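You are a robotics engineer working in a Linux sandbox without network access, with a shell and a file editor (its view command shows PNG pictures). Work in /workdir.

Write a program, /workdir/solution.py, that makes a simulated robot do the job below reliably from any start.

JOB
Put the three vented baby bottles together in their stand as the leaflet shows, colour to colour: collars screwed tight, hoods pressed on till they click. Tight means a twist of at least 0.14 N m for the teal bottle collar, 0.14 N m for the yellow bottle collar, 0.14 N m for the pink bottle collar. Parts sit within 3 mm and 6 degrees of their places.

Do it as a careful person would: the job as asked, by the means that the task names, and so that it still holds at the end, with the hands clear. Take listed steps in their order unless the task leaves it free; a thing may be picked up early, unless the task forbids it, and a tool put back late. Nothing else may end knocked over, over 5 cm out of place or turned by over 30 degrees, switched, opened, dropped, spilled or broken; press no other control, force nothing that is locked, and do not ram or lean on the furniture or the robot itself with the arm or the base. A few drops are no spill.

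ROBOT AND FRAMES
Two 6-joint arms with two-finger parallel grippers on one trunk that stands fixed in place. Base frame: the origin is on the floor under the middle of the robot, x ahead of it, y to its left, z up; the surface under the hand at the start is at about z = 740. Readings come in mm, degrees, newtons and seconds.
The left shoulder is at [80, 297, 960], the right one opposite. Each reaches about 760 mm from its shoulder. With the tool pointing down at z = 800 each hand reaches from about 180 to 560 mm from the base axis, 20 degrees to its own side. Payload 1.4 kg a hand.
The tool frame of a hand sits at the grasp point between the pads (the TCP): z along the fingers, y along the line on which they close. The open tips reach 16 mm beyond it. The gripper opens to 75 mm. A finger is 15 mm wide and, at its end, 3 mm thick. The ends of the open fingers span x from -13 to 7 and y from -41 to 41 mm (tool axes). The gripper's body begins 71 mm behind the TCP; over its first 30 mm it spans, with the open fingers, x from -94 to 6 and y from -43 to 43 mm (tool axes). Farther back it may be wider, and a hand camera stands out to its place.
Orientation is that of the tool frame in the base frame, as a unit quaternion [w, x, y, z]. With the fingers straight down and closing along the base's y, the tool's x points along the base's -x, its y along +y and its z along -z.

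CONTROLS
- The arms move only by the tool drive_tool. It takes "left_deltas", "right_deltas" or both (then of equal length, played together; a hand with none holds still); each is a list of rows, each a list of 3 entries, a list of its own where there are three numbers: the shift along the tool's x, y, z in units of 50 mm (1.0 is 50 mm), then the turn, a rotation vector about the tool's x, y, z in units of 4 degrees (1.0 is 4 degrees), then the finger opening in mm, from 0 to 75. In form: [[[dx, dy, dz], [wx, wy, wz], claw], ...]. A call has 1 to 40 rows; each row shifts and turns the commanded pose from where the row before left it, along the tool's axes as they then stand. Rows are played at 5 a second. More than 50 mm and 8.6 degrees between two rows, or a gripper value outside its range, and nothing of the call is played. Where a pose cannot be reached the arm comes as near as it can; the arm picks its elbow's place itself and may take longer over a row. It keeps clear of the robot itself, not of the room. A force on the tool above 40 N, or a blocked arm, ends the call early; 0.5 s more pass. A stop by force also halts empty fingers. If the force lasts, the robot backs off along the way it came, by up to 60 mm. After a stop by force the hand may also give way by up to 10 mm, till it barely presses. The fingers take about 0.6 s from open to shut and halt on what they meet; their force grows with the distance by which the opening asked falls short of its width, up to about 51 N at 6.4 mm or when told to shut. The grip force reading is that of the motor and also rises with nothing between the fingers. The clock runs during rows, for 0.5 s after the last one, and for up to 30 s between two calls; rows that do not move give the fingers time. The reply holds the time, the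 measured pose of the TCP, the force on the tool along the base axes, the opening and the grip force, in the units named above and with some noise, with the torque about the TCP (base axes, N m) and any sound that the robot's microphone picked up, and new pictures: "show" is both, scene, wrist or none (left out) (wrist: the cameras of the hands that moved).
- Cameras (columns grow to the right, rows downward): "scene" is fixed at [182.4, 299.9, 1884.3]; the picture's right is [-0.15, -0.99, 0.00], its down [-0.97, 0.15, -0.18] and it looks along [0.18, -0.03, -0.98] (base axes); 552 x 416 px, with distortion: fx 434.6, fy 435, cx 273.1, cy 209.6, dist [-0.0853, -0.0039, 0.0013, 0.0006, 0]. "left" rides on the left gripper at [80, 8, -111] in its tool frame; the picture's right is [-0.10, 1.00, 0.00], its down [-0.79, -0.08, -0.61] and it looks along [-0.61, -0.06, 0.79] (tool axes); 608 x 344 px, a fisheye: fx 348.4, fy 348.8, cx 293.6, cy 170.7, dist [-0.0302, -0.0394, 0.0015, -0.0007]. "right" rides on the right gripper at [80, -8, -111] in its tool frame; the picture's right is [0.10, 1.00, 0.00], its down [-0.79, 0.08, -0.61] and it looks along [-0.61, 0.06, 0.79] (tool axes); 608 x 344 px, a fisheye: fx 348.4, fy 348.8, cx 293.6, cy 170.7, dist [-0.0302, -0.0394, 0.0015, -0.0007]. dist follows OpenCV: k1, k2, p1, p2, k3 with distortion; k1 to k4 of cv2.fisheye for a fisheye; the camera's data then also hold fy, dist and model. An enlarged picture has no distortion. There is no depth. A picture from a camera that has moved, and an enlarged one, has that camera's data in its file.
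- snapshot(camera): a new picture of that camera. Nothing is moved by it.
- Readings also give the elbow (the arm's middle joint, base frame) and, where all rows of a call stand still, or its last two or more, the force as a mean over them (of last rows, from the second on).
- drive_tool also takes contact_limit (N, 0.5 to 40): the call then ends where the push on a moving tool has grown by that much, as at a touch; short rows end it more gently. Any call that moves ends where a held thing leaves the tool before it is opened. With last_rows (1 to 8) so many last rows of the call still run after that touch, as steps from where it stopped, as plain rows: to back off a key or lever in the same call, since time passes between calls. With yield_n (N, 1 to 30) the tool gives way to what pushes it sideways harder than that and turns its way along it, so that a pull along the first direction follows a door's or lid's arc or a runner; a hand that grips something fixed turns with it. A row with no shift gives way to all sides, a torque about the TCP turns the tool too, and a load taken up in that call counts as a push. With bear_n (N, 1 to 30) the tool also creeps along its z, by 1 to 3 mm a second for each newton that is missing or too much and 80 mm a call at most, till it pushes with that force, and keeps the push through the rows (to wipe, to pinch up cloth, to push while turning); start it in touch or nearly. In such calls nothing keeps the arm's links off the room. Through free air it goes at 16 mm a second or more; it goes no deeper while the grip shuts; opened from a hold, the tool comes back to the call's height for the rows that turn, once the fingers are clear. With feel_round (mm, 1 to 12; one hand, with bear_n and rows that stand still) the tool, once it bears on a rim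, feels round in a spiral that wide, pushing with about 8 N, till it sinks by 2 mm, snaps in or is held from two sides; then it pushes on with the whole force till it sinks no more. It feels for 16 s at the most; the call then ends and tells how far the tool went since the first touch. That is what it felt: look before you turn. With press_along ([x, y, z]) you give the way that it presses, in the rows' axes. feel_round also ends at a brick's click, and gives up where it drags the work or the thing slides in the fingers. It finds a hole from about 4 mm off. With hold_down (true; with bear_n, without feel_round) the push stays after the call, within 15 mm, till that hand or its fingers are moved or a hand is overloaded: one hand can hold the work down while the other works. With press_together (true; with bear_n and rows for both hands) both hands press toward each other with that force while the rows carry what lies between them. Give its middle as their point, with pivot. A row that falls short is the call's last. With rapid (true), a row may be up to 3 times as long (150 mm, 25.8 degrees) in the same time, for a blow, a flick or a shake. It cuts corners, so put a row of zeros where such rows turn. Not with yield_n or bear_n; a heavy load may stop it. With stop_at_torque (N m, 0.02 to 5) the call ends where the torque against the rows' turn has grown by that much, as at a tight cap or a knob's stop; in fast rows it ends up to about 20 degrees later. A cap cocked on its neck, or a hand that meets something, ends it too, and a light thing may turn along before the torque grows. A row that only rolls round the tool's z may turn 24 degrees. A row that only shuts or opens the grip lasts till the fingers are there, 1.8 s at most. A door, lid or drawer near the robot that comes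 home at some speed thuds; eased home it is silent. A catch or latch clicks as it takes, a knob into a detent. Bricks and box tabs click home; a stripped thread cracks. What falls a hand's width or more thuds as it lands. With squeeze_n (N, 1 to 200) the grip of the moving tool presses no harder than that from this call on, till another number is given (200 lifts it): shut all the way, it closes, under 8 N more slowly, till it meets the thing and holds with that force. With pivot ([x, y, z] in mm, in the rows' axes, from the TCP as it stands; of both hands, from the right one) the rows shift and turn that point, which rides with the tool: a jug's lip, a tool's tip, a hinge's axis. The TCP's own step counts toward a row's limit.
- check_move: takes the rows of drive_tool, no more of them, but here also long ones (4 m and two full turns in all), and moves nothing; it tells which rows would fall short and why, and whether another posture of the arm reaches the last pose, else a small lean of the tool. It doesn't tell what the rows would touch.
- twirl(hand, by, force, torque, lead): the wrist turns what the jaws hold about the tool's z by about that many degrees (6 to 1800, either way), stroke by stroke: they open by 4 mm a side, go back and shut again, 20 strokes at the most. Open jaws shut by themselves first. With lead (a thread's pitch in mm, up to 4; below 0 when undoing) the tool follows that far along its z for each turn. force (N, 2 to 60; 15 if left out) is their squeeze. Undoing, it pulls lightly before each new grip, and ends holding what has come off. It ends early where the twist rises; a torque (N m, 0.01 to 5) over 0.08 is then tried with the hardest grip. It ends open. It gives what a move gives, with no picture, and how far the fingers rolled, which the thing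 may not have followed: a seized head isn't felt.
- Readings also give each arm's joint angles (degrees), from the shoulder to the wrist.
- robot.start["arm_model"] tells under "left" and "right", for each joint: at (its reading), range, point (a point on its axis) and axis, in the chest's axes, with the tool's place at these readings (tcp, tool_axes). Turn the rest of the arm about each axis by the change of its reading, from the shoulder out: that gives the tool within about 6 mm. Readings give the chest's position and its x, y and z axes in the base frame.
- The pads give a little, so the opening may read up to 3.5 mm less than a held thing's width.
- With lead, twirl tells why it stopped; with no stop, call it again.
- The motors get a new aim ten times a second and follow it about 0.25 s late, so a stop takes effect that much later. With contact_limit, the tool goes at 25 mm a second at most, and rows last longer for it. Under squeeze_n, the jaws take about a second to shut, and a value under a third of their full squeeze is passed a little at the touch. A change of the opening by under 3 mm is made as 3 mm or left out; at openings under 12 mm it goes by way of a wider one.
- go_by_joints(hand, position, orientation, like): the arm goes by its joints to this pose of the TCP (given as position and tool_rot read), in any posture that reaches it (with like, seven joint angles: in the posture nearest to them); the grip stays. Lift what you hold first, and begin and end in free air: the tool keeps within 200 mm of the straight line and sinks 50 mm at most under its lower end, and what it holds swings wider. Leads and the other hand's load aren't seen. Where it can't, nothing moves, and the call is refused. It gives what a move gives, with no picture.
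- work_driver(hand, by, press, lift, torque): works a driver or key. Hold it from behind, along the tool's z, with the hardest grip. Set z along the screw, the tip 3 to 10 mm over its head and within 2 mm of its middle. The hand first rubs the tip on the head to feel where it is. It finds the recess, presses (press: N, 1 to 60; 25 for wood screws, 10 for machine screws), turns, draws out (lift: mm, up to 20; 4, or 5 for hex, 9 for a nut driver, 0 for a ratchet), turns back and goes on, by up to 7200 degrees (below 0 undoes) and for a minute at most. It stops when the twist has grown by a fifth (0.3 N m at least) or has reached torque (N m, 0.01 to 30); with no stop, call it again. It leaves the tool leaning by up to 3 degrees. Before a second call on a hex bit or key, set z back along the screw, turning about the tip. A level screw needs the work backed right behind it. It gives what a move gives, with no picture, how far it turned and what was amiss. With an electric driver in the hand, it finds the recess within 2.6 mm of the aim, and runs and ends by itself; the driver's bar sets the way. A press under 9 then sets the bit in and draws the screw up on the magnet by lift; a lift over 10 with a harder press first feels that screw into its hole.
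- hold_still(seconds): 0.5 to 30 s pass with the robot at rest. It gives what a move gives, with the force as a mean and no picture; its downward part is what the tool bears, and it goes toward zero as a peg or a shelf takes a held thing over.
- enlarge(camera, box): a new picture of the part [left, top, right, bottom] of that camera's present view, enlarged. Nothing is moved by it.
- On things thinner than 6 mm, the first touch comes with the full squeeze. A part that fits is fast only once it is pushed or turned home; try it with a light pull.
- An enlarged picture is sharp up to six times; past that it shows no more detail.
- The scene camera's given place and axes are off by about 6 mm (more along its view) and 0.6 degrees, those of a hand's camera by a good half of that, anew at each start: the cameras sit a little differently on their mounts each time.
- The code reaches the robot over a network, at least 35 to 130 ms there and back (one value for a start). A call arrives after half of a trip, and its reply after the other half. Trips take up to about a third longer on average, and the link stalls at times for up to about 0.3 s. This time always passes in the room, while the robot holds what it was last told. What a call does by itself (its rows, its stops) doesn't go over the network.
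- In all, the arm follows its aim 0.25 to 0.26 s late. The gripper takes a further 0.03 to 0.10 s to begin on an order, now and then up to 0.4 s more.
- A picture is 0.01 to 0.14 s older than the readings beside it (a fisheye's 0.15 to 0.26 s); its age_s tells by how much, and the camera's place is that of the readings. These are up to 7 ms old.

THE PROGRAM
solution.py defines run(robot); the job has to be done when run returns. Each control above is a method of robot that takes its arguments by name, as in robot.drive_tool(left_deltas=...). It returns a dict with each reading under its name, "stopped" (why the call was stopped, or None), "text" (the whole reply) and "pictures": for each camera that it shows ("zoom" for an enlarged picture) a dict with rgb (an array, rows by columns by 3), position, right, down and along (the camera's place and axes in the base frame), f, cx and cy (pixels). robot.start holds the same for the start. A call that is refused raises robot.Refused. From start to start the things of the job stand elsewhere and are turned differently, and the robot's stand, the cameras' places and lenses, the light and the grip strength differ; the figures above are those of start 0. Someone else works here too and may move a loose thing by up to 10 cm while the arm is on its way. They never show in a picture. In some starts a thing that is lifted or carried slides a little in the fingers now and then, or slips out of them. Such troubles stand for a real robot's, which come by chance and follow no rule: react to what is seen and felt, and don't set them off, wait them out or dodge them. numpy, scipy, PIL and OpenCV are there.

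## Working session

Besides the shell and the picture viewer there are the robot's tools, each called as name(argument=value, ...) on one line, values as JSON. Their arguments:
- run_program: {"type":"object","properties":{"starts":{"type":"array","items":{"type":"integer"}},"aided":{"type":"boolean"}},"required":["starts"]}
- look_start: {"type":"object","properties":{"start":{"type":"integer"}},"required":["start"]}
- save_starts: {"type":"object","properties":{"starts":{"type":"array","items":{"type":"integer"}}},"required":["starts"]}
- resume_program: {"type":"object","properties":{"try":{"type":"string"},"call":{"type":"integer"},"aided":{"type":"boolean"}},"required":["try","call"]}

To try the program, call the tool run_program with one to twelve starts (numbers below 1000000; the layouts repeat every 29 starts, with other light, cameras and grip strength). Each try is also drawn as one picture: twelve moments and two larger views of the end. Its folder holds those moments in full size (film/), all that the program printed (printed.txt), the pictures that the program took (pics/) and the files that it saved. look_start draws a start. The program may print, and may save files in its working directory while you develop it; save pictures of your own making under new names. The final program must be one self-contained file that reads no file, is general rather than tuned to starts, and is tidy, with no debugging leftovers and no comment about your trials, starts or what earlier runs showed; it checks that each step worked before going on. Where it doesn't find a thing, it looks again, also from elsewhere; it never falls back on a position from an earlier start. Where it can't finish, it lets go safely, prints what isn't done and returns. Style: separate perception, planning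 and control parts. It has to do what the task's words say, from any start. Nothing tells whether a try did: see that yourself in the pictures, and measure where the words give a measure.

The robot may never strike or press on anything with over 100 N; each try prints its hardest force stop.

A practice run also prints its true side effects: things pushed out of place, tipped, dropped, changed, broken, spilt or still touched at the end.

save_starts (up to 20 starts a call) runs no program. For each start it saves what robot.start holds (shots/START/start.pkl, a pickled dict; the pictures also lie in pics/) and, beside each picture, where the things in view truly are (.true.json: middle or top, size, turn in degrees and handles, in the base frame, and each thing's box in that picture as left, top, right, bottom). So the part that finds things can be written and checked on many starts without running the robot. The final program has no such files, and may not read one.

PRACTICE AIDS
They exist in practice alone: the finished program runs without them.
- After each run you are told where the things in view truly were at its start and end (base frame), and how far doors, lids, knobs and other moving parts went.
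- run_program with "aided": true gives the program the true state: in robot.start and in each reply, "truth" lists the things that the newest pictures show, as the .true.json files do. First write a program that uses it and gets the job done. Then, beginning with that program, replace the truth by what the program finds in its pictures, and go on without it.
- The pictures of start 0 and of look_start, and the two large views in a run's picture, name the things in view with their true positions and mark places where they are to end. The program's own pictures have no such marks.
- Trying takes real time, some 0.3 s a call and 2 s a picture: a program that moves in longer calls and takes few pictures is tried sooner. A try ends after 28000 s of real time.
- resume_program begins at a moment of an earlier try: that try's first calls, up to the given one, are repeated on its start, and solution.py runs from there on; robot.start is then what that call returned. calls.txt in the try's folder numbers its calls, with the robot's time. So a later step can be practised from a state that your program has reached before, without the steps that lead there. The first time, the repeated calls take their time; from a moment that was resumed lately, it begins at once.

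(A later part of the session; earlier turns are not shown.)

```bash
cd /workdir && cat src/b_vision.py
```

```text
# ======================================================================================
# Perception, part 1: pictures, the shapes of the parts, and fitting the one to the other.
# ======================================================================================

class View:
    """A picture and the pose of the camera that took it."""

    def __init__(self, picture):
        self.rgb = picture["rgb"]
        self.size = np.array(self.rgb.shape[1::-1])
        self.focal = np.array([picture["f"], picture.get("fy", picture["f"])])
        self.centre = np.array([picture["cx"], picture["cy"]])
        self.lens, self.distortion = picture.get("model"), picture.get("dist")
        self.eye = np.array(picture["position"], float)
        u, _, v = np.linalg.svd(np.array([picture["right"], picture["down"], picture["along"]]).T)
        self.axes = u @ v
        self.lab = cv2.cvtColor(self.rgb.astype(np.float32) / 255, cv2.COLOR_RGB2Lab)
        self.hidden = np.zeros(self.rgb.shape[:2], np.float32)
        self._slopes = self._palette = None

    def project(self, points):
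        return self.project_own((np.asarray(points, float) - self.eye) @ self.axes)

    def project_own(self, points):
        """Pixels of points given in the camera's own axes."""
        xy = points[..., :2] / np.maximum(points[..., 2:], 1e-3)
        r2, k = (xy ** 2).sum(-1, keepdims=True), self.distortion
        if self.lens == "fisheye":
            r = np.sqrt(r2) + 1e-9
            t = np.minimum(np.arctan(r), 1.25)
            xy = xy / r * t * (1 + t ** 2 * (k[0] + t ** 2 * (k[1] + t ** 2 * (k[2] + t ** 2 * k[3]))))
        elif self.lens == "radial":
            r2, x, y = np.minimum(r2, 1.5), xy[..., :1], xy[..., 1:]
            xy = xy * (1 + r2 * (k[0] + r2 * (k[1] + r2 * k[4]))) + np.concatenate(
                [2 * k[2] * x * y + k[3] * (r2 + 2 * x * x), k[2] * (r2 + 2 * y * y) + 2 * k[3] * x * y], -1)
        return xy * self.focal + self.centre

    def shift(self, step):
        self.eye, self.axes = self.eye + step[:3], turn(step[3:]) @ self.axes

    def shows(self, pixels, margin=0):
        return ((pixels >= margin) & (pixels <= self.size - 1 - margin)).all(-1)

    def clear(self, pixels, margin=0):
        """Whether these pixels are in the picture and not covered by the robot."""
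        return self.shows(pixels, margin) & (sample(self.hidden, pixels) < 0.1)

    def pixel_size(self, point):
        return np.linalg.norm(point - self.eye) / self.focal[0]

    def pull(self, points, normals):
        """How far each point's pixel moves along its normal for 1 mm along the three axes."""
        moved = self.project(points[:, None] + 0.01 * np.eye(3)) - self.project(points)[:, None]
        return np.einsum("nij,nj->ni", moved, normals) / 0.01

    def leverage(self, edges):
        """How far each edge's pixel moves across the edge for a shift and a turn of the camera."""
        pull = self.pull(edges.points, edges.across)
        return -np.hstack([pull, np.cross(edges.points - self.eye, pull)])

    def slopes(self):
        if self._slopes is None:
            smooth = cv2.GaussianBlur(self.lab, (0, 0), 1.2)
            self._slopes = cv2.Sobel(smooth, cv2.CV_32F, 1, 0) / 8, cv2.Sobel(smooth, cv2.CV_32F, 0, 1) / 8
        return self._slopes

    def palette(self):
        self._palette = self._palette or Palette(self)
        return self._palette

    def hide(self, corners, margin):
        """Marks the convex body with these corners as covering the picture."""
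        between = np.linspace(0, 1, 5)[:, None, None, None]
        points = (corners[:, None] * between + corners[None] * (1 - between)).reshape(-1, 3)
        points = points[(points - self.eye) @ self.axes[:, 2] > 10]
        if len(points):
            hull = cv2.convexHull(np.clip(self.project(points), -3000, 3000).astype(np.int32))
            cv2.fillConvexPoly(self.hidden, hull, 1.0)
            cv2.polylines(self.hidden, [hull], True, 1.0, 2 * margin + 1)


def sample(image, pixels):
    """The image's values at pixels of any array shape."""
    flat = np.asarray(pixels, np.float32).reshape(-1, 2)
    padded = np.zeros((len(flat) // 1024 + 1, 1024, 2), np.float32)
    padded.reshape(-1, 2)[:len(flat)] = flat
    values = cv2.remap(image, padded, None, cv2.INTER_LINEAR, borderMode=cv2.BORDER_REPLICATE)
    return values.reshape((-1,) + image.shape[2:])[:len(flat)].reshape(pixels.shape[:-1] + image.shape[2:])


INNER, SMOOTH, CREASE = -1, 0, 1


class Shape:
    """A solid of revolution. Its profile runs (radius, height, kind of corner) out, up and in again."""

    def __init__(self, profile):
        profile = np.array(profile, float)
        self.corners, self.kinds = profile[:, :2], profile[:, 2]
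        self.radius, self.height = self.corners.max(0)
        self.sides = np.roll(self.corners, -1, 0) - self.corners
        self.normals = unit(self.sides[:, ::-1] * [1, -1])
        section = np.zeros((int(self.height * 4) + 12, int(self.radius * 4) + 12), np.uint8)
        cv2.fillPoly(section, [np.round((self.corners * 4 + [0, 4]) * 16).astype(np.int32)], 1, shift=4)
        self.section = cv2.erode(section, np.ones((3, 3), np.uint8), borderType=cv2.BORDER_REPLICATE) > 0

    def contains(self, points):
        column = (np.hypot(points[..., 0], points[..., 1]) * 4 + 0.5).astype(int)
        row = (points[..., 2] * 4 + 4.5).astype(int)
        return self.section[np.clip(row, 0, len(self.section) - 1), np.minimum(column, self.section.shape[1] - 1)]

    def edges(self, eye, spacing):
        """Points, tangents and normals of the edges that face the eye, and which of them are outline."""
        away, bearing = np.hypot(eye[0], eye[1]) + 1e-9, np.arctan2(eye[1], eye[0])
        rows = []
        for i, (r, h) in enumerate(self.corners):
            if self.kinds[i] == INNER:
                continue
            count = max(8, int(2 * np.pi * r / spacing))
            angles = (np.arange(count) + 0.5) * 2 * np.pi / count
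            below, above = (n[0] * (away * np.cos(angles) - r) + n[1] * (eye[2] - h) > 0
                            for n in (self.normals[i - 1], self.normals[i]))
            keep = (below ^ above) | (below & above & (self.kinds[i] == CREASE))
            normal = unit(self.normals[i - 1] + self.normals[i])
            rows += [(r, h, a, *normal, 0, 1, 0, outline) for a, outline in zip(angles[keep], (below ^ above)[keep])]
            normal, side = self.normals[i], self.sides[i]
            if self.kinds[(i + 1) % len(self.kinds)] != INNER and normal[0] > 0.05:
                cosine = (normal[0] * r - normal[1] * (eye[2] - h)) / (normal[0] * away)
                count = int(np.linalg.norm(side) / spacing + 0.7) if abs(cosine) < 1 else 0
                rows += [(*(self.corners[i] + side * (k + 0.5) / count), sign * np.arccos(cosine), *normal,
                          side[0], 0, side[1], 1) for k in range(count) for sign in (-1, 1)]
        r, h, angle, normal_out, normal_up, along_out, along_round, along_up, outline = np.array(rows).T[..., None]
        out = np.hstack([np.cos(angle + bearing), np.sin(angle + bearing), 0 * angle])
        tangents = unit(along_out * out + along_round * np.cross(UP, out) + along_up * UP)
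        return r * out + h * UP, tangents, normal_out * out + normal_up * UP, outline[:, 0] > 0


SHAPES = {
    "well": Shape([(0, 0, INNER), (31, 0, INNER), (31, 7, CREASE), (31, 31.2, CREASE), (30.2, 32, SMOOTH),
                   (28.2, 32, SMOOTH), (26.8, 30, CREASE), (26.8, 8, CREASE), (0, 8, INNER)]),
    "bottle": Shape([(0, 0, INNER), (23.1, 0, SMOOTH), (26, 2.8, SMOOTH), (26.05, 74, CREASE), (26.1, 79.5, CREASE),
                     (23.8, 87.1, SMOOTH), (19.4, 92.1, SMOOTH), (19.8, 96.2, SMOOTH), (20, 105, SMOOTH),
                     (19.4, 108, CREASE), (17, 108, CREASE), (17, 92, INNER), (24, 80, INNER), (24, 3, INNER),
                     (0, 3, INNER)]),
    "vent": Shape([(0, 0, INNER), (3.9, 0, SMOOTH), (4, 67, CREASE), (14.6, 67, SMOOTH), (16.4, 69, SMOOTH),
                   (16.4, 72, CREASE), (19, 72, SMOOTH), (19, 74, CREASE), (13, 74, SMOOTH), (13, 76.5, CREASE),
                   (12, 77.5, SMOOTH), (7, 77.5, SMOOTH), (7, 85.9, CREASE), (6, 87, SMOOTH), (0, 87, INNER)]),
    "teat": Shape([(0, 0, INNER), (19.1, 0, SMOOTH), (19.1, 2, CREASE), (15.2, 2, CREASE), (15.4, 12, SMOOTH),
                   (13.7, 19.1, SMOOTH), (8, 25.2, SMOOTH), (5, 29.9, SMOOTH), (5.7, 35.7, SMOOTH),
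                   (4.6, 38.4, SMOOTH), (3.5, 39.8, SMOOTH), (0, 40, INNER)]),
    "collar": Shape([(21, 0, INNER), (24.6, 0, SMOOTH), (24.6, 13.8, CREASE), (22.6, 13.8, SMOOTH),
                     (22.6, 18.8, CREASE), (21.3, 20, SMOOTH), (16, 20.1, CREASE), (16, 17, INNER), (21, 17, INNER)]),
    "capped": Shape([(0, 0, INNER), (23.1, 0, SMOOTH), (26, 2.8, SMOOTH), (26.05, 74, CREASE), (26.1, 79.5, CREASE),
                     (23.8, 87.1, SMOOTH), (19.4, 92.1, SMOOTH), (19.8, 96, SMOOTH), (24.6, 96, CREASE),
                     (24.6, 109.8, CREASE), (22.6, 109.8, SMOOTH), (22.6, 114.8, CREASE), (21.3, 116, SMOOTH),
                     (15.3, 116, CREASE), (15.4, 122, SMOOTH), (13.7, 129.1, SMOOTH), (8, 135.2, SMOOTH),
                     (5, 139.9, SMOOTH), (5.7, 145.7, SMOOTH), (3.5, 149.8, SMOOTH), (0, 150, INNER)]),
    "hood": Shape([(0, 0, INNER), (25.2, 0, SMOOTH), (25.1, 21.7, SMOOTH), (23.5, 32, SMOOTH), (18.5, 40.3, SMOOTH),
                   (11.1, 44.4, SMOOTH), (0, 45, INNER)]),
}


class Body:
    """A part with its place: the middle of its foot and the direction of its axis.

    A well also has a stack: the parts that are in it, placed relative to its foot.
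    """

    def __init__(self, kind, colour, foot, axis=UP, stack=()):
        self.kind, self.colour, self.shape, self.stack = kind, colour, SHAPES[kind], stack
        self.foot, self.axis = np.array(foot, float), np.array(axis, float)

    def __repr__(self):
        return f"{self.colour} {self.kind}" if self.colour else self.kind

    def at(self, height):
        return self.foot + self.axis * height

    def middle(self):
        return self.at(self.shape.height / 2)

    def axes(self):
        return swing(UP, self.axis)

    def moved(self, foot, axis=None):
        return Body(self.kind, self.colour, foot, self.axis if axis is None else axis, self.stack)

    def carried(self, origin, axes):
        """This body, given in a frame, in the coordinates in which that frame is given."""
        return self.moved(origin + axes @ self.foot, axes @ self.axis)

    def within(self, origin, axes):
        return self.moved((self.foot - origin) @ axes, self.axis @ axes)

    def contents(self):
        return [part.moved(self.foot + part.foot) for part in self.stack]

    def points(self, spacing):
        """Points all over the surface."""
        outer = self.shape.corners[self.shape.kinds != INNER]
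        profile = np.vstack([np.linspace(a, b, int(np.linalg.norm(b - a) / spacing) + 1, endpoint=False)
                             for a, b in zip(outer, outer[1:])] + [outer[-1:]])
        out = heading(np.linspace(0, 2 * np.pi, int(2 * np.pi * self.shape.radius / spacing), endpoint=False))
        return self.foot + (profile[:, :1, None] * out + profile[:, 1:, None] * UP).reshape(-1, 3) @ self.axes().T

    def screens(self, points, eye):
        """Which of the points this body hides from the eye."""
        rays, to_middle = unit(eye - points), self.middle() - points
        bound = np.hypot(self.shape.radius, self.shape.height / 2)
        nearest = (to_middle * rays).sum(1)
        crossing = ((to_middle ** 2).sum(1) - nearest ** 2 < bound ** 2) & (nearest > -bound)
        if crossing.any():
            steps, axes = nearest[crossing, None] + np.arange(-bound, bound), self.axes()
            trail = ((points[crossing] - self.foot)[:, None] + steps[..., None] * rays[crossing, None]) @ axes
            crossing[crossing] = (self.shape.contains(trail) & (steps > 0.5)).any(1)
        return crossing


class Edges:
    """Points on edges in space, with their pixels and their directions in a view."""

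    def __init__(self, view, points, tangents, outward, outline):
        self.points, self.outline = points, outline
        self.pixels = view.project(points)
        self.along = unit(view.project(points + 0.1 * tangents) - self.pixels)
        across = self.along[:, ::-1] * [1, -1]
        flipped = ((view.project(points + 0.1 * outward) - self.pixels) * across).sum(1) < 0
        self.across = np.where(flipped[:, None], -across, across)

    @staticmethod
    def of(view, body, others=(), spacing=4.0, unscreened=False, squash=np.eye(3)):
        """The edges of a body that a view can show, some pixels apart; squash is how a grip deforms it."""
        axes = body.axes()
        points, tangents, outward, outline = body.shape.edges((view.eye - body.foot) @ axes,
                                                              spacing * view.pixel_size(body.middle()))
        points, tangents, outward = points @ axes.T, tangents @ axes.T @ squash, outward @ axes.T
        probes, points = body.foot + points + 0.3 * outward, body.foot + points @ squash
        seen = unscreened | view.clear(view.project(points), 3) & ((points - view.eye) @ view.axes[:, 2] > 20)
        for screen in (body, *body.contents(), *others):
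            seen[seen] = ~screen.screens(probes[seen], view.eye)
        return Edges(view, points[seen], tangents[seen], outward[seen], outline[seen])

    def __len__(self):
        return len(self.points)

    def only(self, chosen):
        part = copy.copy(self)
        vars(part).update({name: values[chosen] for name, values in vars(self).items()})
        return part

    @staticmethod
    def joined(parts):
        whole = copy.copy(parts[0])
        vars(whole).update({name: np.concatenate([vars(part)[name] for part in parts]) for name in vars(whole)})
        return whole

    def match(self, view, reach):
        """For each point, how far off the picture's edge lies (pixels) and how plain that edge is (0 to 1)."""
        steps = np.arange(-reach - 1.5, reach + 1.51, 0.5)
        lines = self.pixels[:, None] + steps[:, None] * self.across[:, None]
        colours = sum(sample(view.lab, lines + k * self.along[:, None]) for k in (-1, 0, 1)) / 3
        slope, steps = np.linalg.norm(colours[:, 4:] - colours[:, :-4], axis=2), steps[2:-2]
        peaks = (slope[:, 1:-1] >= slope[:, :-2]) & (slope[:, 1:-1] > slope[:, 2:])
        merit = peaks * np.sqrt(slope[:, 1:-1]) * np.exp(-0.5 * (steps[1:-1] / reach) ** 2)
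        best, each = merit.argmax(1) + 1, np.arange(len(self))
        before, peak, after = slope[each, best - 1], slope[each, best], slope[each, best + 1]
        offsets = steps[best] + 0.25 * (before - after) / np.minimum(before - 2 * peak + after, -1e-6)
        return np.clip(offsets, -reach, reach), np.clip((peak - 2.5) / 8, 0, 1) * (merit.max(1) > 0)

    def evidence(self, view, pixels):
        """The mean strength (0 to 1) of the picture's edges across these edges, were they at these pixels."""
        slope_x, slope_y = (sample(s, pixels) for s in view.slopes())
        across = np.linalg.norm(slope_x * self.across[:, :1] + slope_y * self.across[:, 1:], axis=-1)
        along = np.linalg.norm(slope_x * self.along[:, :1] + slope_y * self.along[:, 1:], axis=-1)
        weights = np.where(self.outline, 1.0, 0.5)
        return (np.clip(across - along, 0, 4) * view.clear(pixels)) @ weights / (4 * weights.sum())


def robust_step(design, offsets, weights, scale, prior, prior_pull):
    """One outlier-proof least-squares step; returns it and the information that the data gave."""
    step = np.zeros(design.shape[1])
    for _ in range(4):
        trusted = weights / (1 + ((offsets - design @ step) / scale) ** 2)
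        information = design.T @ (design * trusted[:, None])
        step = np.linalg.solve(information + prior, design.T @ (trusted * offsets) + prior @ prior_pull)
    return step, information


class Fit:
    """A body fitted to a view. quality is the share of its outline that the picture bears out."""

    def __init__(self, view, guess, others=(), spread=(3, 3, 3), sway=0.0, reaches=(5, 3, 2, 1.5), pivot=None,
                 squash=np.eye(3)):
        self.body, self.quality, self.count, self.shown = guess.moved(guess.foot), 0.0, 0, 0.0
        prior, total = np.diag(1 / np.r_[spread, np.full(3, max(sway, 1e-5))] ** 2), np.zeros(6)
        pivot = guess.shape.height / 2 if pivot is None else pivot
        for reach in reaches:
            edges = Edges.of(view, self.body, others, squash=squash)
            if edges.outline.sum() < 8:
                return
            offsets, weights = edges.match(view, reach)
            pull, centre = view.pull(edges.points, edges.across), self.body.at(pivot)
            design = np.hstack([pull, np.cross(edges.points - centre, pull)])
            step, self.information = robust_step(design, offsets, weights * np.where(edges.outline, 1, 0.4),
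                                                 reach / 3, prior, -total)
            total += step
            axis = turn(step[3:]) @ self.body.axis
            self.body = guess.moved(centre + step[:3] - axis * pivot, axis)
        agrees = (np.abs(offsets - design @ step) < 0.8) * np.minimum(2 * weights, 1)
        self.count, self.quality = int(edges.outline.sum()), float(agrees[edges.outline].mean())
        self.shown = self.count / Edges.of(view, self.body, unscreened=True).outline.sum()

    def scatter(self, view):
        """The covariance of the fitted middle: what the edges leave open plus what the shape may be off."""
        ray = self.body.middle() - view.eye
        return (np.linalg.inv(self.information[:3, :3] + 1e-3 * np.eye(3)) / self.quality ** 2
                + np.outer(ray, ray) * 0.008 ** 2 + np.eye(3) * (0.15 + 0.3 * view.pixel_size(view.eye + ray)) ** 2)


def mosaic(tiles):
    """One picture put together from enlarged pictures of the same camera."""
    f = min(tile["f"] for tile in tiles)
    corners = np.array([(np.array(corner) - [tile["cx"], tile["cy"]]) * f / tile["f"] for tile in tiles
                        for corner in ((0, 0), tile["rgb"].shape[1::-1])])
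    centre, size = -corners.min(0), np.ptp(corners, axis=0).astype(int)
    rgb = np.zeros((size[1], size[0], 3), np.uint8)
    for tile in tiles:
        scale = f / tile["f"]
        warp = np.c_[np.eye(2) * scale, centre - np.array([tile["cx"], tile["cy"]]) * scale]
        cv2.warpAffine(tile["rgb"], warp, tuple(size), rgb, cv2.INTER_LINEAR, cv2.BORDER_TRANSPARENT)
    return dict(tiles[0], rgb=rgb, f=f, cx=centre[0], cy=centre[1])


FINGER_OUTLINE = np.array([(7, 23.8, -50.9), (6.8, 16.6, -32.7), (6.9, 10.1, -17.7), (6.6, 7.5, -10.4),
                           (6.7, 2.9, 15.3), (7, 1.8, 15.9), (6, 0, 16.1), (-4.3, 0, 15.9), (-17.6, 0, 1),
                           (-37.4, 1.4, -20.7)])
FINGER_PIECES = [np.array(corners, float) for corners in (
    [(7, 0, 16), (7, 2.8, 16), (-4.3, 0, 16), (7, 7.5, -10), (-27, 0, -10), (7, 0, -10)],
    [(7, 7.5, -10), (-27, 0, -10), (7, 0, -10), (7, 27, -56), (7, 0, -56), (-66, 0, -50)],
    [(8, 28, -54), (8, -50, -62), (-92, -50, -62), (-92, 28, -54), (8, 28, -90), (8, -50, -90)])]


def hide_fingers(view, tcp, axes, gap):
    for side in (-1, 1):
        for piece in FINGER_PIECES:
            view.hide(tcp + ((piece + [0, gap / 2, 0]) * [1, side, 1]) @ axes.T, 3)


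def fit_mount(view, gap):
    """Moves a view that is posed in its tool's frame until the open fingers fit; returns the information gained."""
    sides = [(a + (b - a) * t, b - a) for a, b in zip(FINGER_OUTLINE, FINGER_OUTLINE[1:])
             for t in np.arange(0.8, np.linalg.norm(b - a), 1.6) / np.linalg.norm(b - a)]
    points, tangents = np.array(sides).transpose(1, 0, 2) + [[[0, gap / 2, 0]], [[0, 0, 0]]]
    points, tangents = np.vstack([points, points * [1, -1, 1]]), unit(np.vstack([tangents, tangents * [1, -1, 1]]))
    prior, total = np.diag(1 / ArmModel.SPREAD[ArmModel.MOUNT] ** 2), np.zeros(6)
    for reach in (20, 14, 10, 6, 4, 2, 2):
        edges = Edges(view, points, tangents, tangents, np.ones(len(points), bool))
        offsets, weights = edges.match(view, reach)
        step, information = robust_step(view.leverage(edges), offsets, weights * view.shows(edges.pixels, 3),
                                        reach / 3, prior, -total)
        view.shift(step)
        total += step
    return information
```

```bash
cd /workdir && cat src/c_finding.py
```

```text
# ======================================================================================
# Perception, part 2: finding things by their colour and confirming them by their edges.
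# ======================================================================================

COLOURS = ("teal", "yellow", "pink")
HUES = {"teal": (180, 16, 0.2), "pink": (13, 22, 0.18), "yellow": (-72, 18, 0.24)}
MATERIALS = {"bottle": "white", "capped": "white", "vent": "blue", "teat": "yellow"}
OTHER_TILTS = {"well": (), "bottle": (90, 180), "capped": (90,), "vent": (78, 180), "teat": (108,),
               "collar": (90, 180), "hood": (92, 180)}
SHOULDER = 92.0
WALL = -470.0
RACK_HEIGHT = 82.0
HANGING = RACK_HEIGHT - 66.5


def ramp(values, low, high):
    return np.clip((values - low) / (high - low), 0, 1).astype(np.float32)


class Palette:
    """How well each pixel of a view matches each material, with the blue table as the white balance."""

    def __init__(self, view):
        logs = np.log(cv2.GaussianBlur(view.rgb.astype(np.float32), (0, 0), 0.7) + 8)
        chroma, light = logs[..., 0] - logs[..., 1] + 1j * (logs[..., 2] - logs[..., 1]), logs.max(2)
        table = (np.abs(chroma - (-0.2 + 0.13j)) < 0.16) & (light > 3.7)
        if table.mean() > 0.02:
            chroma = chroma - np.median(chroma.real[table]) - 1j * np.median(chroma.imag[table]) + (-0.2 + 0.13j)
        light = light - (np.median(light[table]) if table.mean() > 0.02 else 4.6)
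        self.chroma = chroma - (0.02 - 0.07j)
        depth, lit = np.abs(self.chroma), ramp(light, -1.5, -1.1)
        self.maps = {name: self.near_hue(hue, width) * ramp(depth, 0.7 * least, 1.3 * least) * lit
                     for name, (hue, width, least) in HUES.items()}
        bluish = self.near_hue(140, 14) * lit
        self.maps["blue"] = bluish * ramp(depth + 0.15 * np.clip(light, -0.4, 0.7), 0.39, 0.47)
        self.maps["table"] = bluish * ramp(depth, 0.1, 0.18) * (1 - self.maps["blue"])
        greenish = ramp((self.chroma * np.exp(130j * DEG)).real, 0.045, 0.085)
        self.maps["green"] = greenish * ramp(-depth, -0.3, -0.22) * ramp(light, -0.4, -0.1)
        self.maps["white"] = (1 - greenish) * ramp(-depth, -0.22, -0.14) * ramp(light, -0.1, 0.25)
        self.maps["paper"] = ramp(self.chroma.real, -0.1, -0.04) * ramp(light, -0.1, 0.25)

    def near_hue(self, hue, width):
        return ramp(-np.abs(np.angle(self.chroma * np.exp(-1j * hue * DEG))), -(width + 8) * DEG, -width * DEG)


def material(body):
    return MATERIALS.get(body.kind, body.colour)


def resting(part, xy, tilt=0.0, yaw=0.0):
    """A part at rest on the table with its middle over xy and its axis tilted toward the yaw."""
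    axis, lowest = UP * np.cos(tilt) + heading(yaw) * np.sin(tilt), part.shape.corners @ [-np.sin(tilt), np.cos(tilt)]
    return part.moved(np.r_[xy - axis[:2] * part.shape.height / 2, TABLE - lowest.min()], axis)


def stands(body):
    return abs(body.axis[2]) > 0.999 and not hangs(body)


def sway_of(body):
    """By how much a part may have swung or rolled."""
    return 0 if stands(body) else 4.5 * DEG


def hangs(body):
    return body.kind == "vent" and body.axis[2] > 0.9 and body.foot[2] > TABLE + 8


def colour_share(view, body, others, image):
    """How much of a body, just inside its outline, is marked in an image; None if too little of it shows."""
    edges = Edges.of(view, body, others)
    pixels = edges.pixels - edges.across * max(1.5, 2 / view.pixel_size(body.middle()))
    pixels = pixels[edges.outline & ((edges.points - body.foot) @ body.axis < SHOULDER)]
    return float(sample(image, pixels).mean()) if len(pixels) >= 12 else None


def has_its_colour(view, body, others):
    return (colour_share(view, body, others, view.palette().maps[material(body)]) or 0) > 0.5


def miscoloured(view, body, others):
    """Whether a coloured part plainly has one of the other colours."""
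    return body.kind not in MATERIALS and any((colour_share(view, body, others, view.palette().maps[colour]) or 0) > 0.6
                                              for colour in besides(COLOURS, body.colour))


def blot_out(view, body, image):
    rings = heading(np.arange(0, 360, 20) * DEG) @ body.axes().T
    circles = [view.project(body.at(h) + (r + 1) * rings) for r, h in body.shape.corners]
    if (body.middle() - view.eye) @ view.axes[:, 2] > 40:
        for pair in zip(circles, circles[1:]):
            cv2.fillConvexPoly(image, cv2.convexHull(np.vstack(pair).round().astype(np.int32)), 0)


def band_colour(view, bottle, others):
    """The colour of the band round a bottle's shoulder, where the view shows it plainly."""
    out = heading(np.arange(0, 360, 8) * DEG) @ bottle.axes().T
    band, wall = bottle.at(76.8) + 26.3 * out, bottle.at(68) + 26.3 * out
    plain = view.clear(view.project(band)) & (np.linalg.norm(view.project(band) - view.project(wall), axis=1) > 3)
    plain &= (unit(view.eye - band) * out).sum(1) > 0.25
    for screen in others:
        plain[plain] = ~screen.screens(band[plain], view.eye)
    if plain.sum() >= 5:
        chroma = view.palette().chroma
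        tints = np.array([sample(np.dstack([chroma.real, chroma.imag]).astype(np.float32), view.project(points[plain]))
                          for points in (band, wall)])
        tint = np.median(tints[0] - tints[1], axis=0) @ [1, 1j]
        for colour in COLOURS:
            if abs(tint) > 0.12 and abs(np.angle(tint * np.exp(-1j * HUES[colour][0] * DEG))) < 28 * DEG:
                return colour
    return None


class Slab:
    """A flat rectangle, given by its middle and its two half sides."""

    def __init__(self, middle, first, second):
        self.frame = np.array([middle, first, second], float)

    def placed(self, xy, yaw):
        middle, first, second = self.frame @ rot_z(yaw).T
        return Slab(middle + [*xy, TABLE], first, second)

    def points(self, spacing):
        a, b = (np.linspace(-1, 1, int(2 * np.linalg.norm(side) / spacing) + 2) for side in self.frame[1:])
        return np.array([(1, *pair) for pair in itertools.product(a, b)]) @ self.frame

    def coordinates(self, points):
        middle, first, second = self.frame
        return (points - middle) @ np.linalg.inv([first, second, unit(np.cross(first, second))])

    def screens(self, points, eye):
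        near, far = self.coordinates(points), self.coordinates(eye)
        crossing = near + (far - near) * near[:, 2:] / (near[:, 2:] - far[2] + 1e-9)
        return (near[:, 2] * far[2] < 0) & (np.abs(crossing[:, :2]) < 1).all(1)


RACK = [Slab((0, 0, RACK_HEIGHT), (25, 0, 0), (0, 89, 0)), Slab((0, 0, 3), (39, 0, 0), (0, 90, 0)),
        Slab((0, 88, 42), (25, 0, 0), (0, 0, 40)), Slab((0, -88, 42), (25, 0, 0), (0, 0, 40))]
LEAFLET = [Slab((72, 0, 130), (72, 0, 130), (0, 210, 0)), Slab((75, 0, 2), (75, 0, 0), (0, 210, 0))]


class Plan:
    """Views redrawn as seen from above, in layers at different heights over the table."""

    CELL = 3.0
    LOW, HIGH, BORDER = np.array([135.0, -600.0]), np.array([850.0, 800.0]), 30

    def __init__(self, views):
        self.views, self.layers = views, {}
        self.maps = [{name: image.copy() for name, image in view.palette().maps.items()} for view in views]
        steps = (np.arange(low, high, self.CELL) for low, high in zip(self.LOW, self.HIGH))
        self.cells = np.stack(np.meshgrid(*steps, indexing="ij"), -1)
        self.inner = ((self.cells > self.LOW + self.BORDER) & (self.cells < self.HIGH - self.BORDER)).all(-1)

    def layer(self, height, name=None):
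        """In how many views each cell shows this material, or without a name shows at all."""
        if height not in self.layers:
            points = np.dstack([self.cells, np.full(self.cells.shape[:2], TABLE + height)])
            pixels = [view.project(points) for view in self.views]
            self.layers[height] = [(p, view.clear(p) & ((points - view.eye) @ view.axes[:, 2] > 20))
                                   for view, p in zip(self.views, pixels)]
        if (height, name) not in self.layers:
            self.layers[height, name] = sum(shown * (np.float32(1) if name is None else sample(maps[name], p))
                                            for maps, (p, shown) in zip(self.maps, self.layers[height]))
        return self.layers[height, name]

    def grid(self, radius):
        steps = np.arange(-int(radius / self.CELL), int(radius / self.CELL) + 1) * self.CELL
        return np.stack(np.meshgrid(steps, steps, indexing="ij"), -1)

    def overlap(self, height, name, stencil):
        return cv2.filter2D(self.layer(height, name), -1, stencil.astype(np.float32), borderType=cv2.BORDER_CONSTANT)

    def likeness(self, body):
        """How much each cell looks as if this body, given with its middle over the origin, stood there."""
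        grid = self.grid(np.hypot(body.shape.radius, np.hypot(*body.axis[:2]) * body.shape.height / 2) + 10)
        merit, shown, cells = 0, 0, 1e-9
        for height in range(8, 108, 10):
            inside = body.shape.contains((np.dstack([grid, np.full(grid.shape[:2], TABLE + height)]) - body.foot)
                                         @ body.axes()).astype(np.uint8)
            if inside.any():
                halo = cv2.dilate(inside, np.ones((7, 7))) - cv2.dilate(inside, np.ones((3, 3)))
                merit += self.overlap(height, material(body), inside - 0.6 * halo * (inside.sum() / halo.sum()))
                shown += self.overlap(height, None, inside)
                cells += inside.sum()
        return merit / np.maximum(shown, 0.7 * cells)

    def fixture(self, expected, ruled_out=(), near=None):
        """The best place and yaw for patches (height, material, x, y, half depth, half width), and its merit."""
        half_width = max(patch[5] for patch in expected)
        grid, room, best = self.grid(half_width + 45), self.cells[..., 1] > WALL + half_width, (0, None, None)
        if near is not None:
            room &= np.linalg.norm(self.cells - near, axis=-1) < 50

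        def share(yaw, height, name, x, y, *half):
            stencil = (np.abs(grid @ rot_z(yaw)[:2, :2] - (x, y)) < half).all(-1)
            return self.overlap(height, name, stencil) / (self.overlap(height, None, stencil) + 0.2 * stencil.sum())

        for yaw in np.arange(-40, 40.1, 2.5) * DEG:
            merit = np.prod([room] + [share(yaw, *patch) for patch in expected]
                            + [1 - 0.4 * share(yaw, *patch) for patch in ruled_out], axis=0)
            best = max(best, (merit.max(), self.cells.reshape(-1, 2)[merit.argmax()], yaw), key=lambda found: found[0])
        return best


def find_fixtures(views):
    """The slabs of the drying rack and of the leaflet on its easel."""
    plan = Plan(views)
    rack = plan.fixture([(RACK_HEIGHT, "green", 0, 0, 25, 89), (3, "green", 0, 0, 39, 90)])
    face = [(0, "paper", 14, 0, 14, 205), (0, "table", -10, 0, 10, 205), (120, "paper", 66, 0, 20, 205)]
    ends = [patch for s in (-1, 1) for patch in ((0, "table", 16, s * 198, 14, 12), (40, "table", 30, s * 198, 14, 12),
                                                 (0, "paper", 8, s * 230, 8, 15))]
    leaflet = plan.fixture(face, ends, near=plan.fixture(face)[1])
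    return [[slab.placed(*found[1:]) for slab in slabs] if found[0] > 0.05 else []
            for slabs, found in ((RACK, rack), (LEAFLET, leaflet))]


def confirm(view, guess, others, lengthwise=0):
    """Fits a guessed part to the view; returns how well its whole outline is borne out, and the part.

    lengthwise is how much farther a lying part may be off along its axis than across it.
    """
    edges = Edges.of(view, guess, others)
    if edges.outline.sum() < 14:
        return 0, guess
    along, across = (np.arange(-leeway, leeway + 0.1, min(1.5, 1.5 * view.pixel_size(guess.foot)))
                     for leeway in (6 + lengthwise * np.hypot(*guess.axis[:2]), 6))
    shifts = np.array(list(itertools.product(along, across, [0]))) @ rot_z(-np.arctan2(guess.axis[1], guess.axis[0]))
    moves = view.project(guess.middle() + shifts) - view.project(guess.middle())
    guess = guess.moved(guess.foot + shifts[edges.evidence(view, edges.pixels + moves[:, None]).argmax()])
    fit = Fit(view, guess, others, (4, 4, 0.5), sway_of(guess))
    return fit.quality * min(1, 0.25 + fit.shown), fit.body


def seek(view, guess, others, turns, shifts, spread, pivot, squash=np.eye(3)):
    """The best fit of a part that may be off its guess by one of the turns (about its pivot) and one of the shifts."""
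    def fitted(body):
        return Fit(view, body, others, spread, 4 * DEG, pivot=pivot, squash=squash)

    best, guesses = fitted(guess), []
    if best.quality < 0.75:
        for vector in turns:
            axis = turn(vector) @ guess.axis
            turned = guess.moved(guess.at(pivot) - pivot * axis, axis)
            edges = Edges.of(view, turned, others, 8, squash=squash)
            if len(edges) >= 10:
                merits = edges.evidence(view, view.project(edges.points + shifts[:, None]))
                guesses.append((merits.max(), turned.moved(turned.foot + shifts[merits.argmax()])))
    for _, body in sorted(guesses, key=lambda pair: -pair[0])[:4]:
        best = max(best, fitted(body), key=lambda fit: fit.quality + 0.1 * (fit is best))
    return best


def clash(a, b):
    """Whether two parts would take up the same room."""
    spans = [np.array([body.at(h) for h in np.linspace(0.2, 0.8, 4) * body.shape.height]) for body in (a, b)]
    nearest = np.linalg.norm((spans[0][:, None] - spans[1])[..., :2], axis=2).min()
    return nearest < 0.7 * max(a.shape.radius, b.shape.radius) + 6


def overlap_in(view, a, b):
    """Whether two parts would cover much the same pixels of a view."""
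    heads = [view.project(body.at(75) if body.kind == "vent" else body.middle()) for body in (a, b)]
    return np.linalg.norm(heads[0] - heads[1]) * view.pixel_size(a.foot) < max(a.shape.radius, b.shape.radius)


def has_support(body, slabs):
    """Whether a part is on the table, or else has the rack's top under its head."""
    return not hangs(body) or any(np.linalg.norm(slab.points(4) - body.at(67), axis=1).min() < 19 for slab in slabs[:1])


def likely_places(plan, part, toppled):
    """Places where a part could be at rest, upright or else toppled, the likeliest by colour first."""
    if toppled:
        models = [resting(part, (0, 0), tilt * DEG, yaw * DEG) for tilt in OTHER_TILTS[part.kind]
                  for yaw in (range(0, 360, 15) if tilt < 180 else [0])]
    else:
        models = [resting(part, (0, 0))]
        if part.kind == "vent":
            models.append(models[0].moved(models[0].foot + HANGING * UP))
    guesses = []
    for model in models:
        merit = cv2.GaussianBlur(plan.likeness(model), (0, 0), 0.7)
        peaks = (merit == cv2.dilate(merit, np.ones((9, 9)))) & (merit > 0.25) & plan.inner
        guesses += [(m, model.moved(model.foot + [*xy, 0])) for m, xy in zip(merit[peaks], plan.cells[peaks])]
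    return [guess for _, guess in sorted(guesses, key=lambda pair: -pair[0])]


def find_parts(plan, wanted, known, slabs, toppled_too=False):
    """Parts like the wanted ones that a view shows besides the known ones, with their merits."""
    view, maps, found, parts = plan.views[0], plan.maps[0], [], {}
    for body in known:
        blot_out(view, body, maps[material(body)])
    for part, toppled in itertools.product(wanted, {False, toppled_too}):
        guesses = (guess for guess in likely_places(plan, part, toppled)
                   if has_support(guess, slabs) and not any(clash(guess, body) for body in known))
        guesses = itertools.islice(guesses, 36 if toppled else 6 if part.colour else 16)
        fits = [confirm(view, guess, known + slabs, part.shape.height / 5) for guess in guesses]
        needs_band = toppled and material(part) == "white"
        found += [(merit, body) for merit, body in fits if not needs_band or band_colour(view, body, known + slabs)]
    for merit, body in sorted(found, key=lambda pair: -pair[0] - 0.1 * hangs(pair[1])):
        if merit > 0.62 and not any(clash(body, other) for other in (*parts, *known)):
            if (colour_share(view, body, [*parts, *known, *slabs], maps[material(body)]) or 0) > 0.55:
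                parts[body] = merit
                blot_out(view, body, maps[material(body)])
    return parts
```

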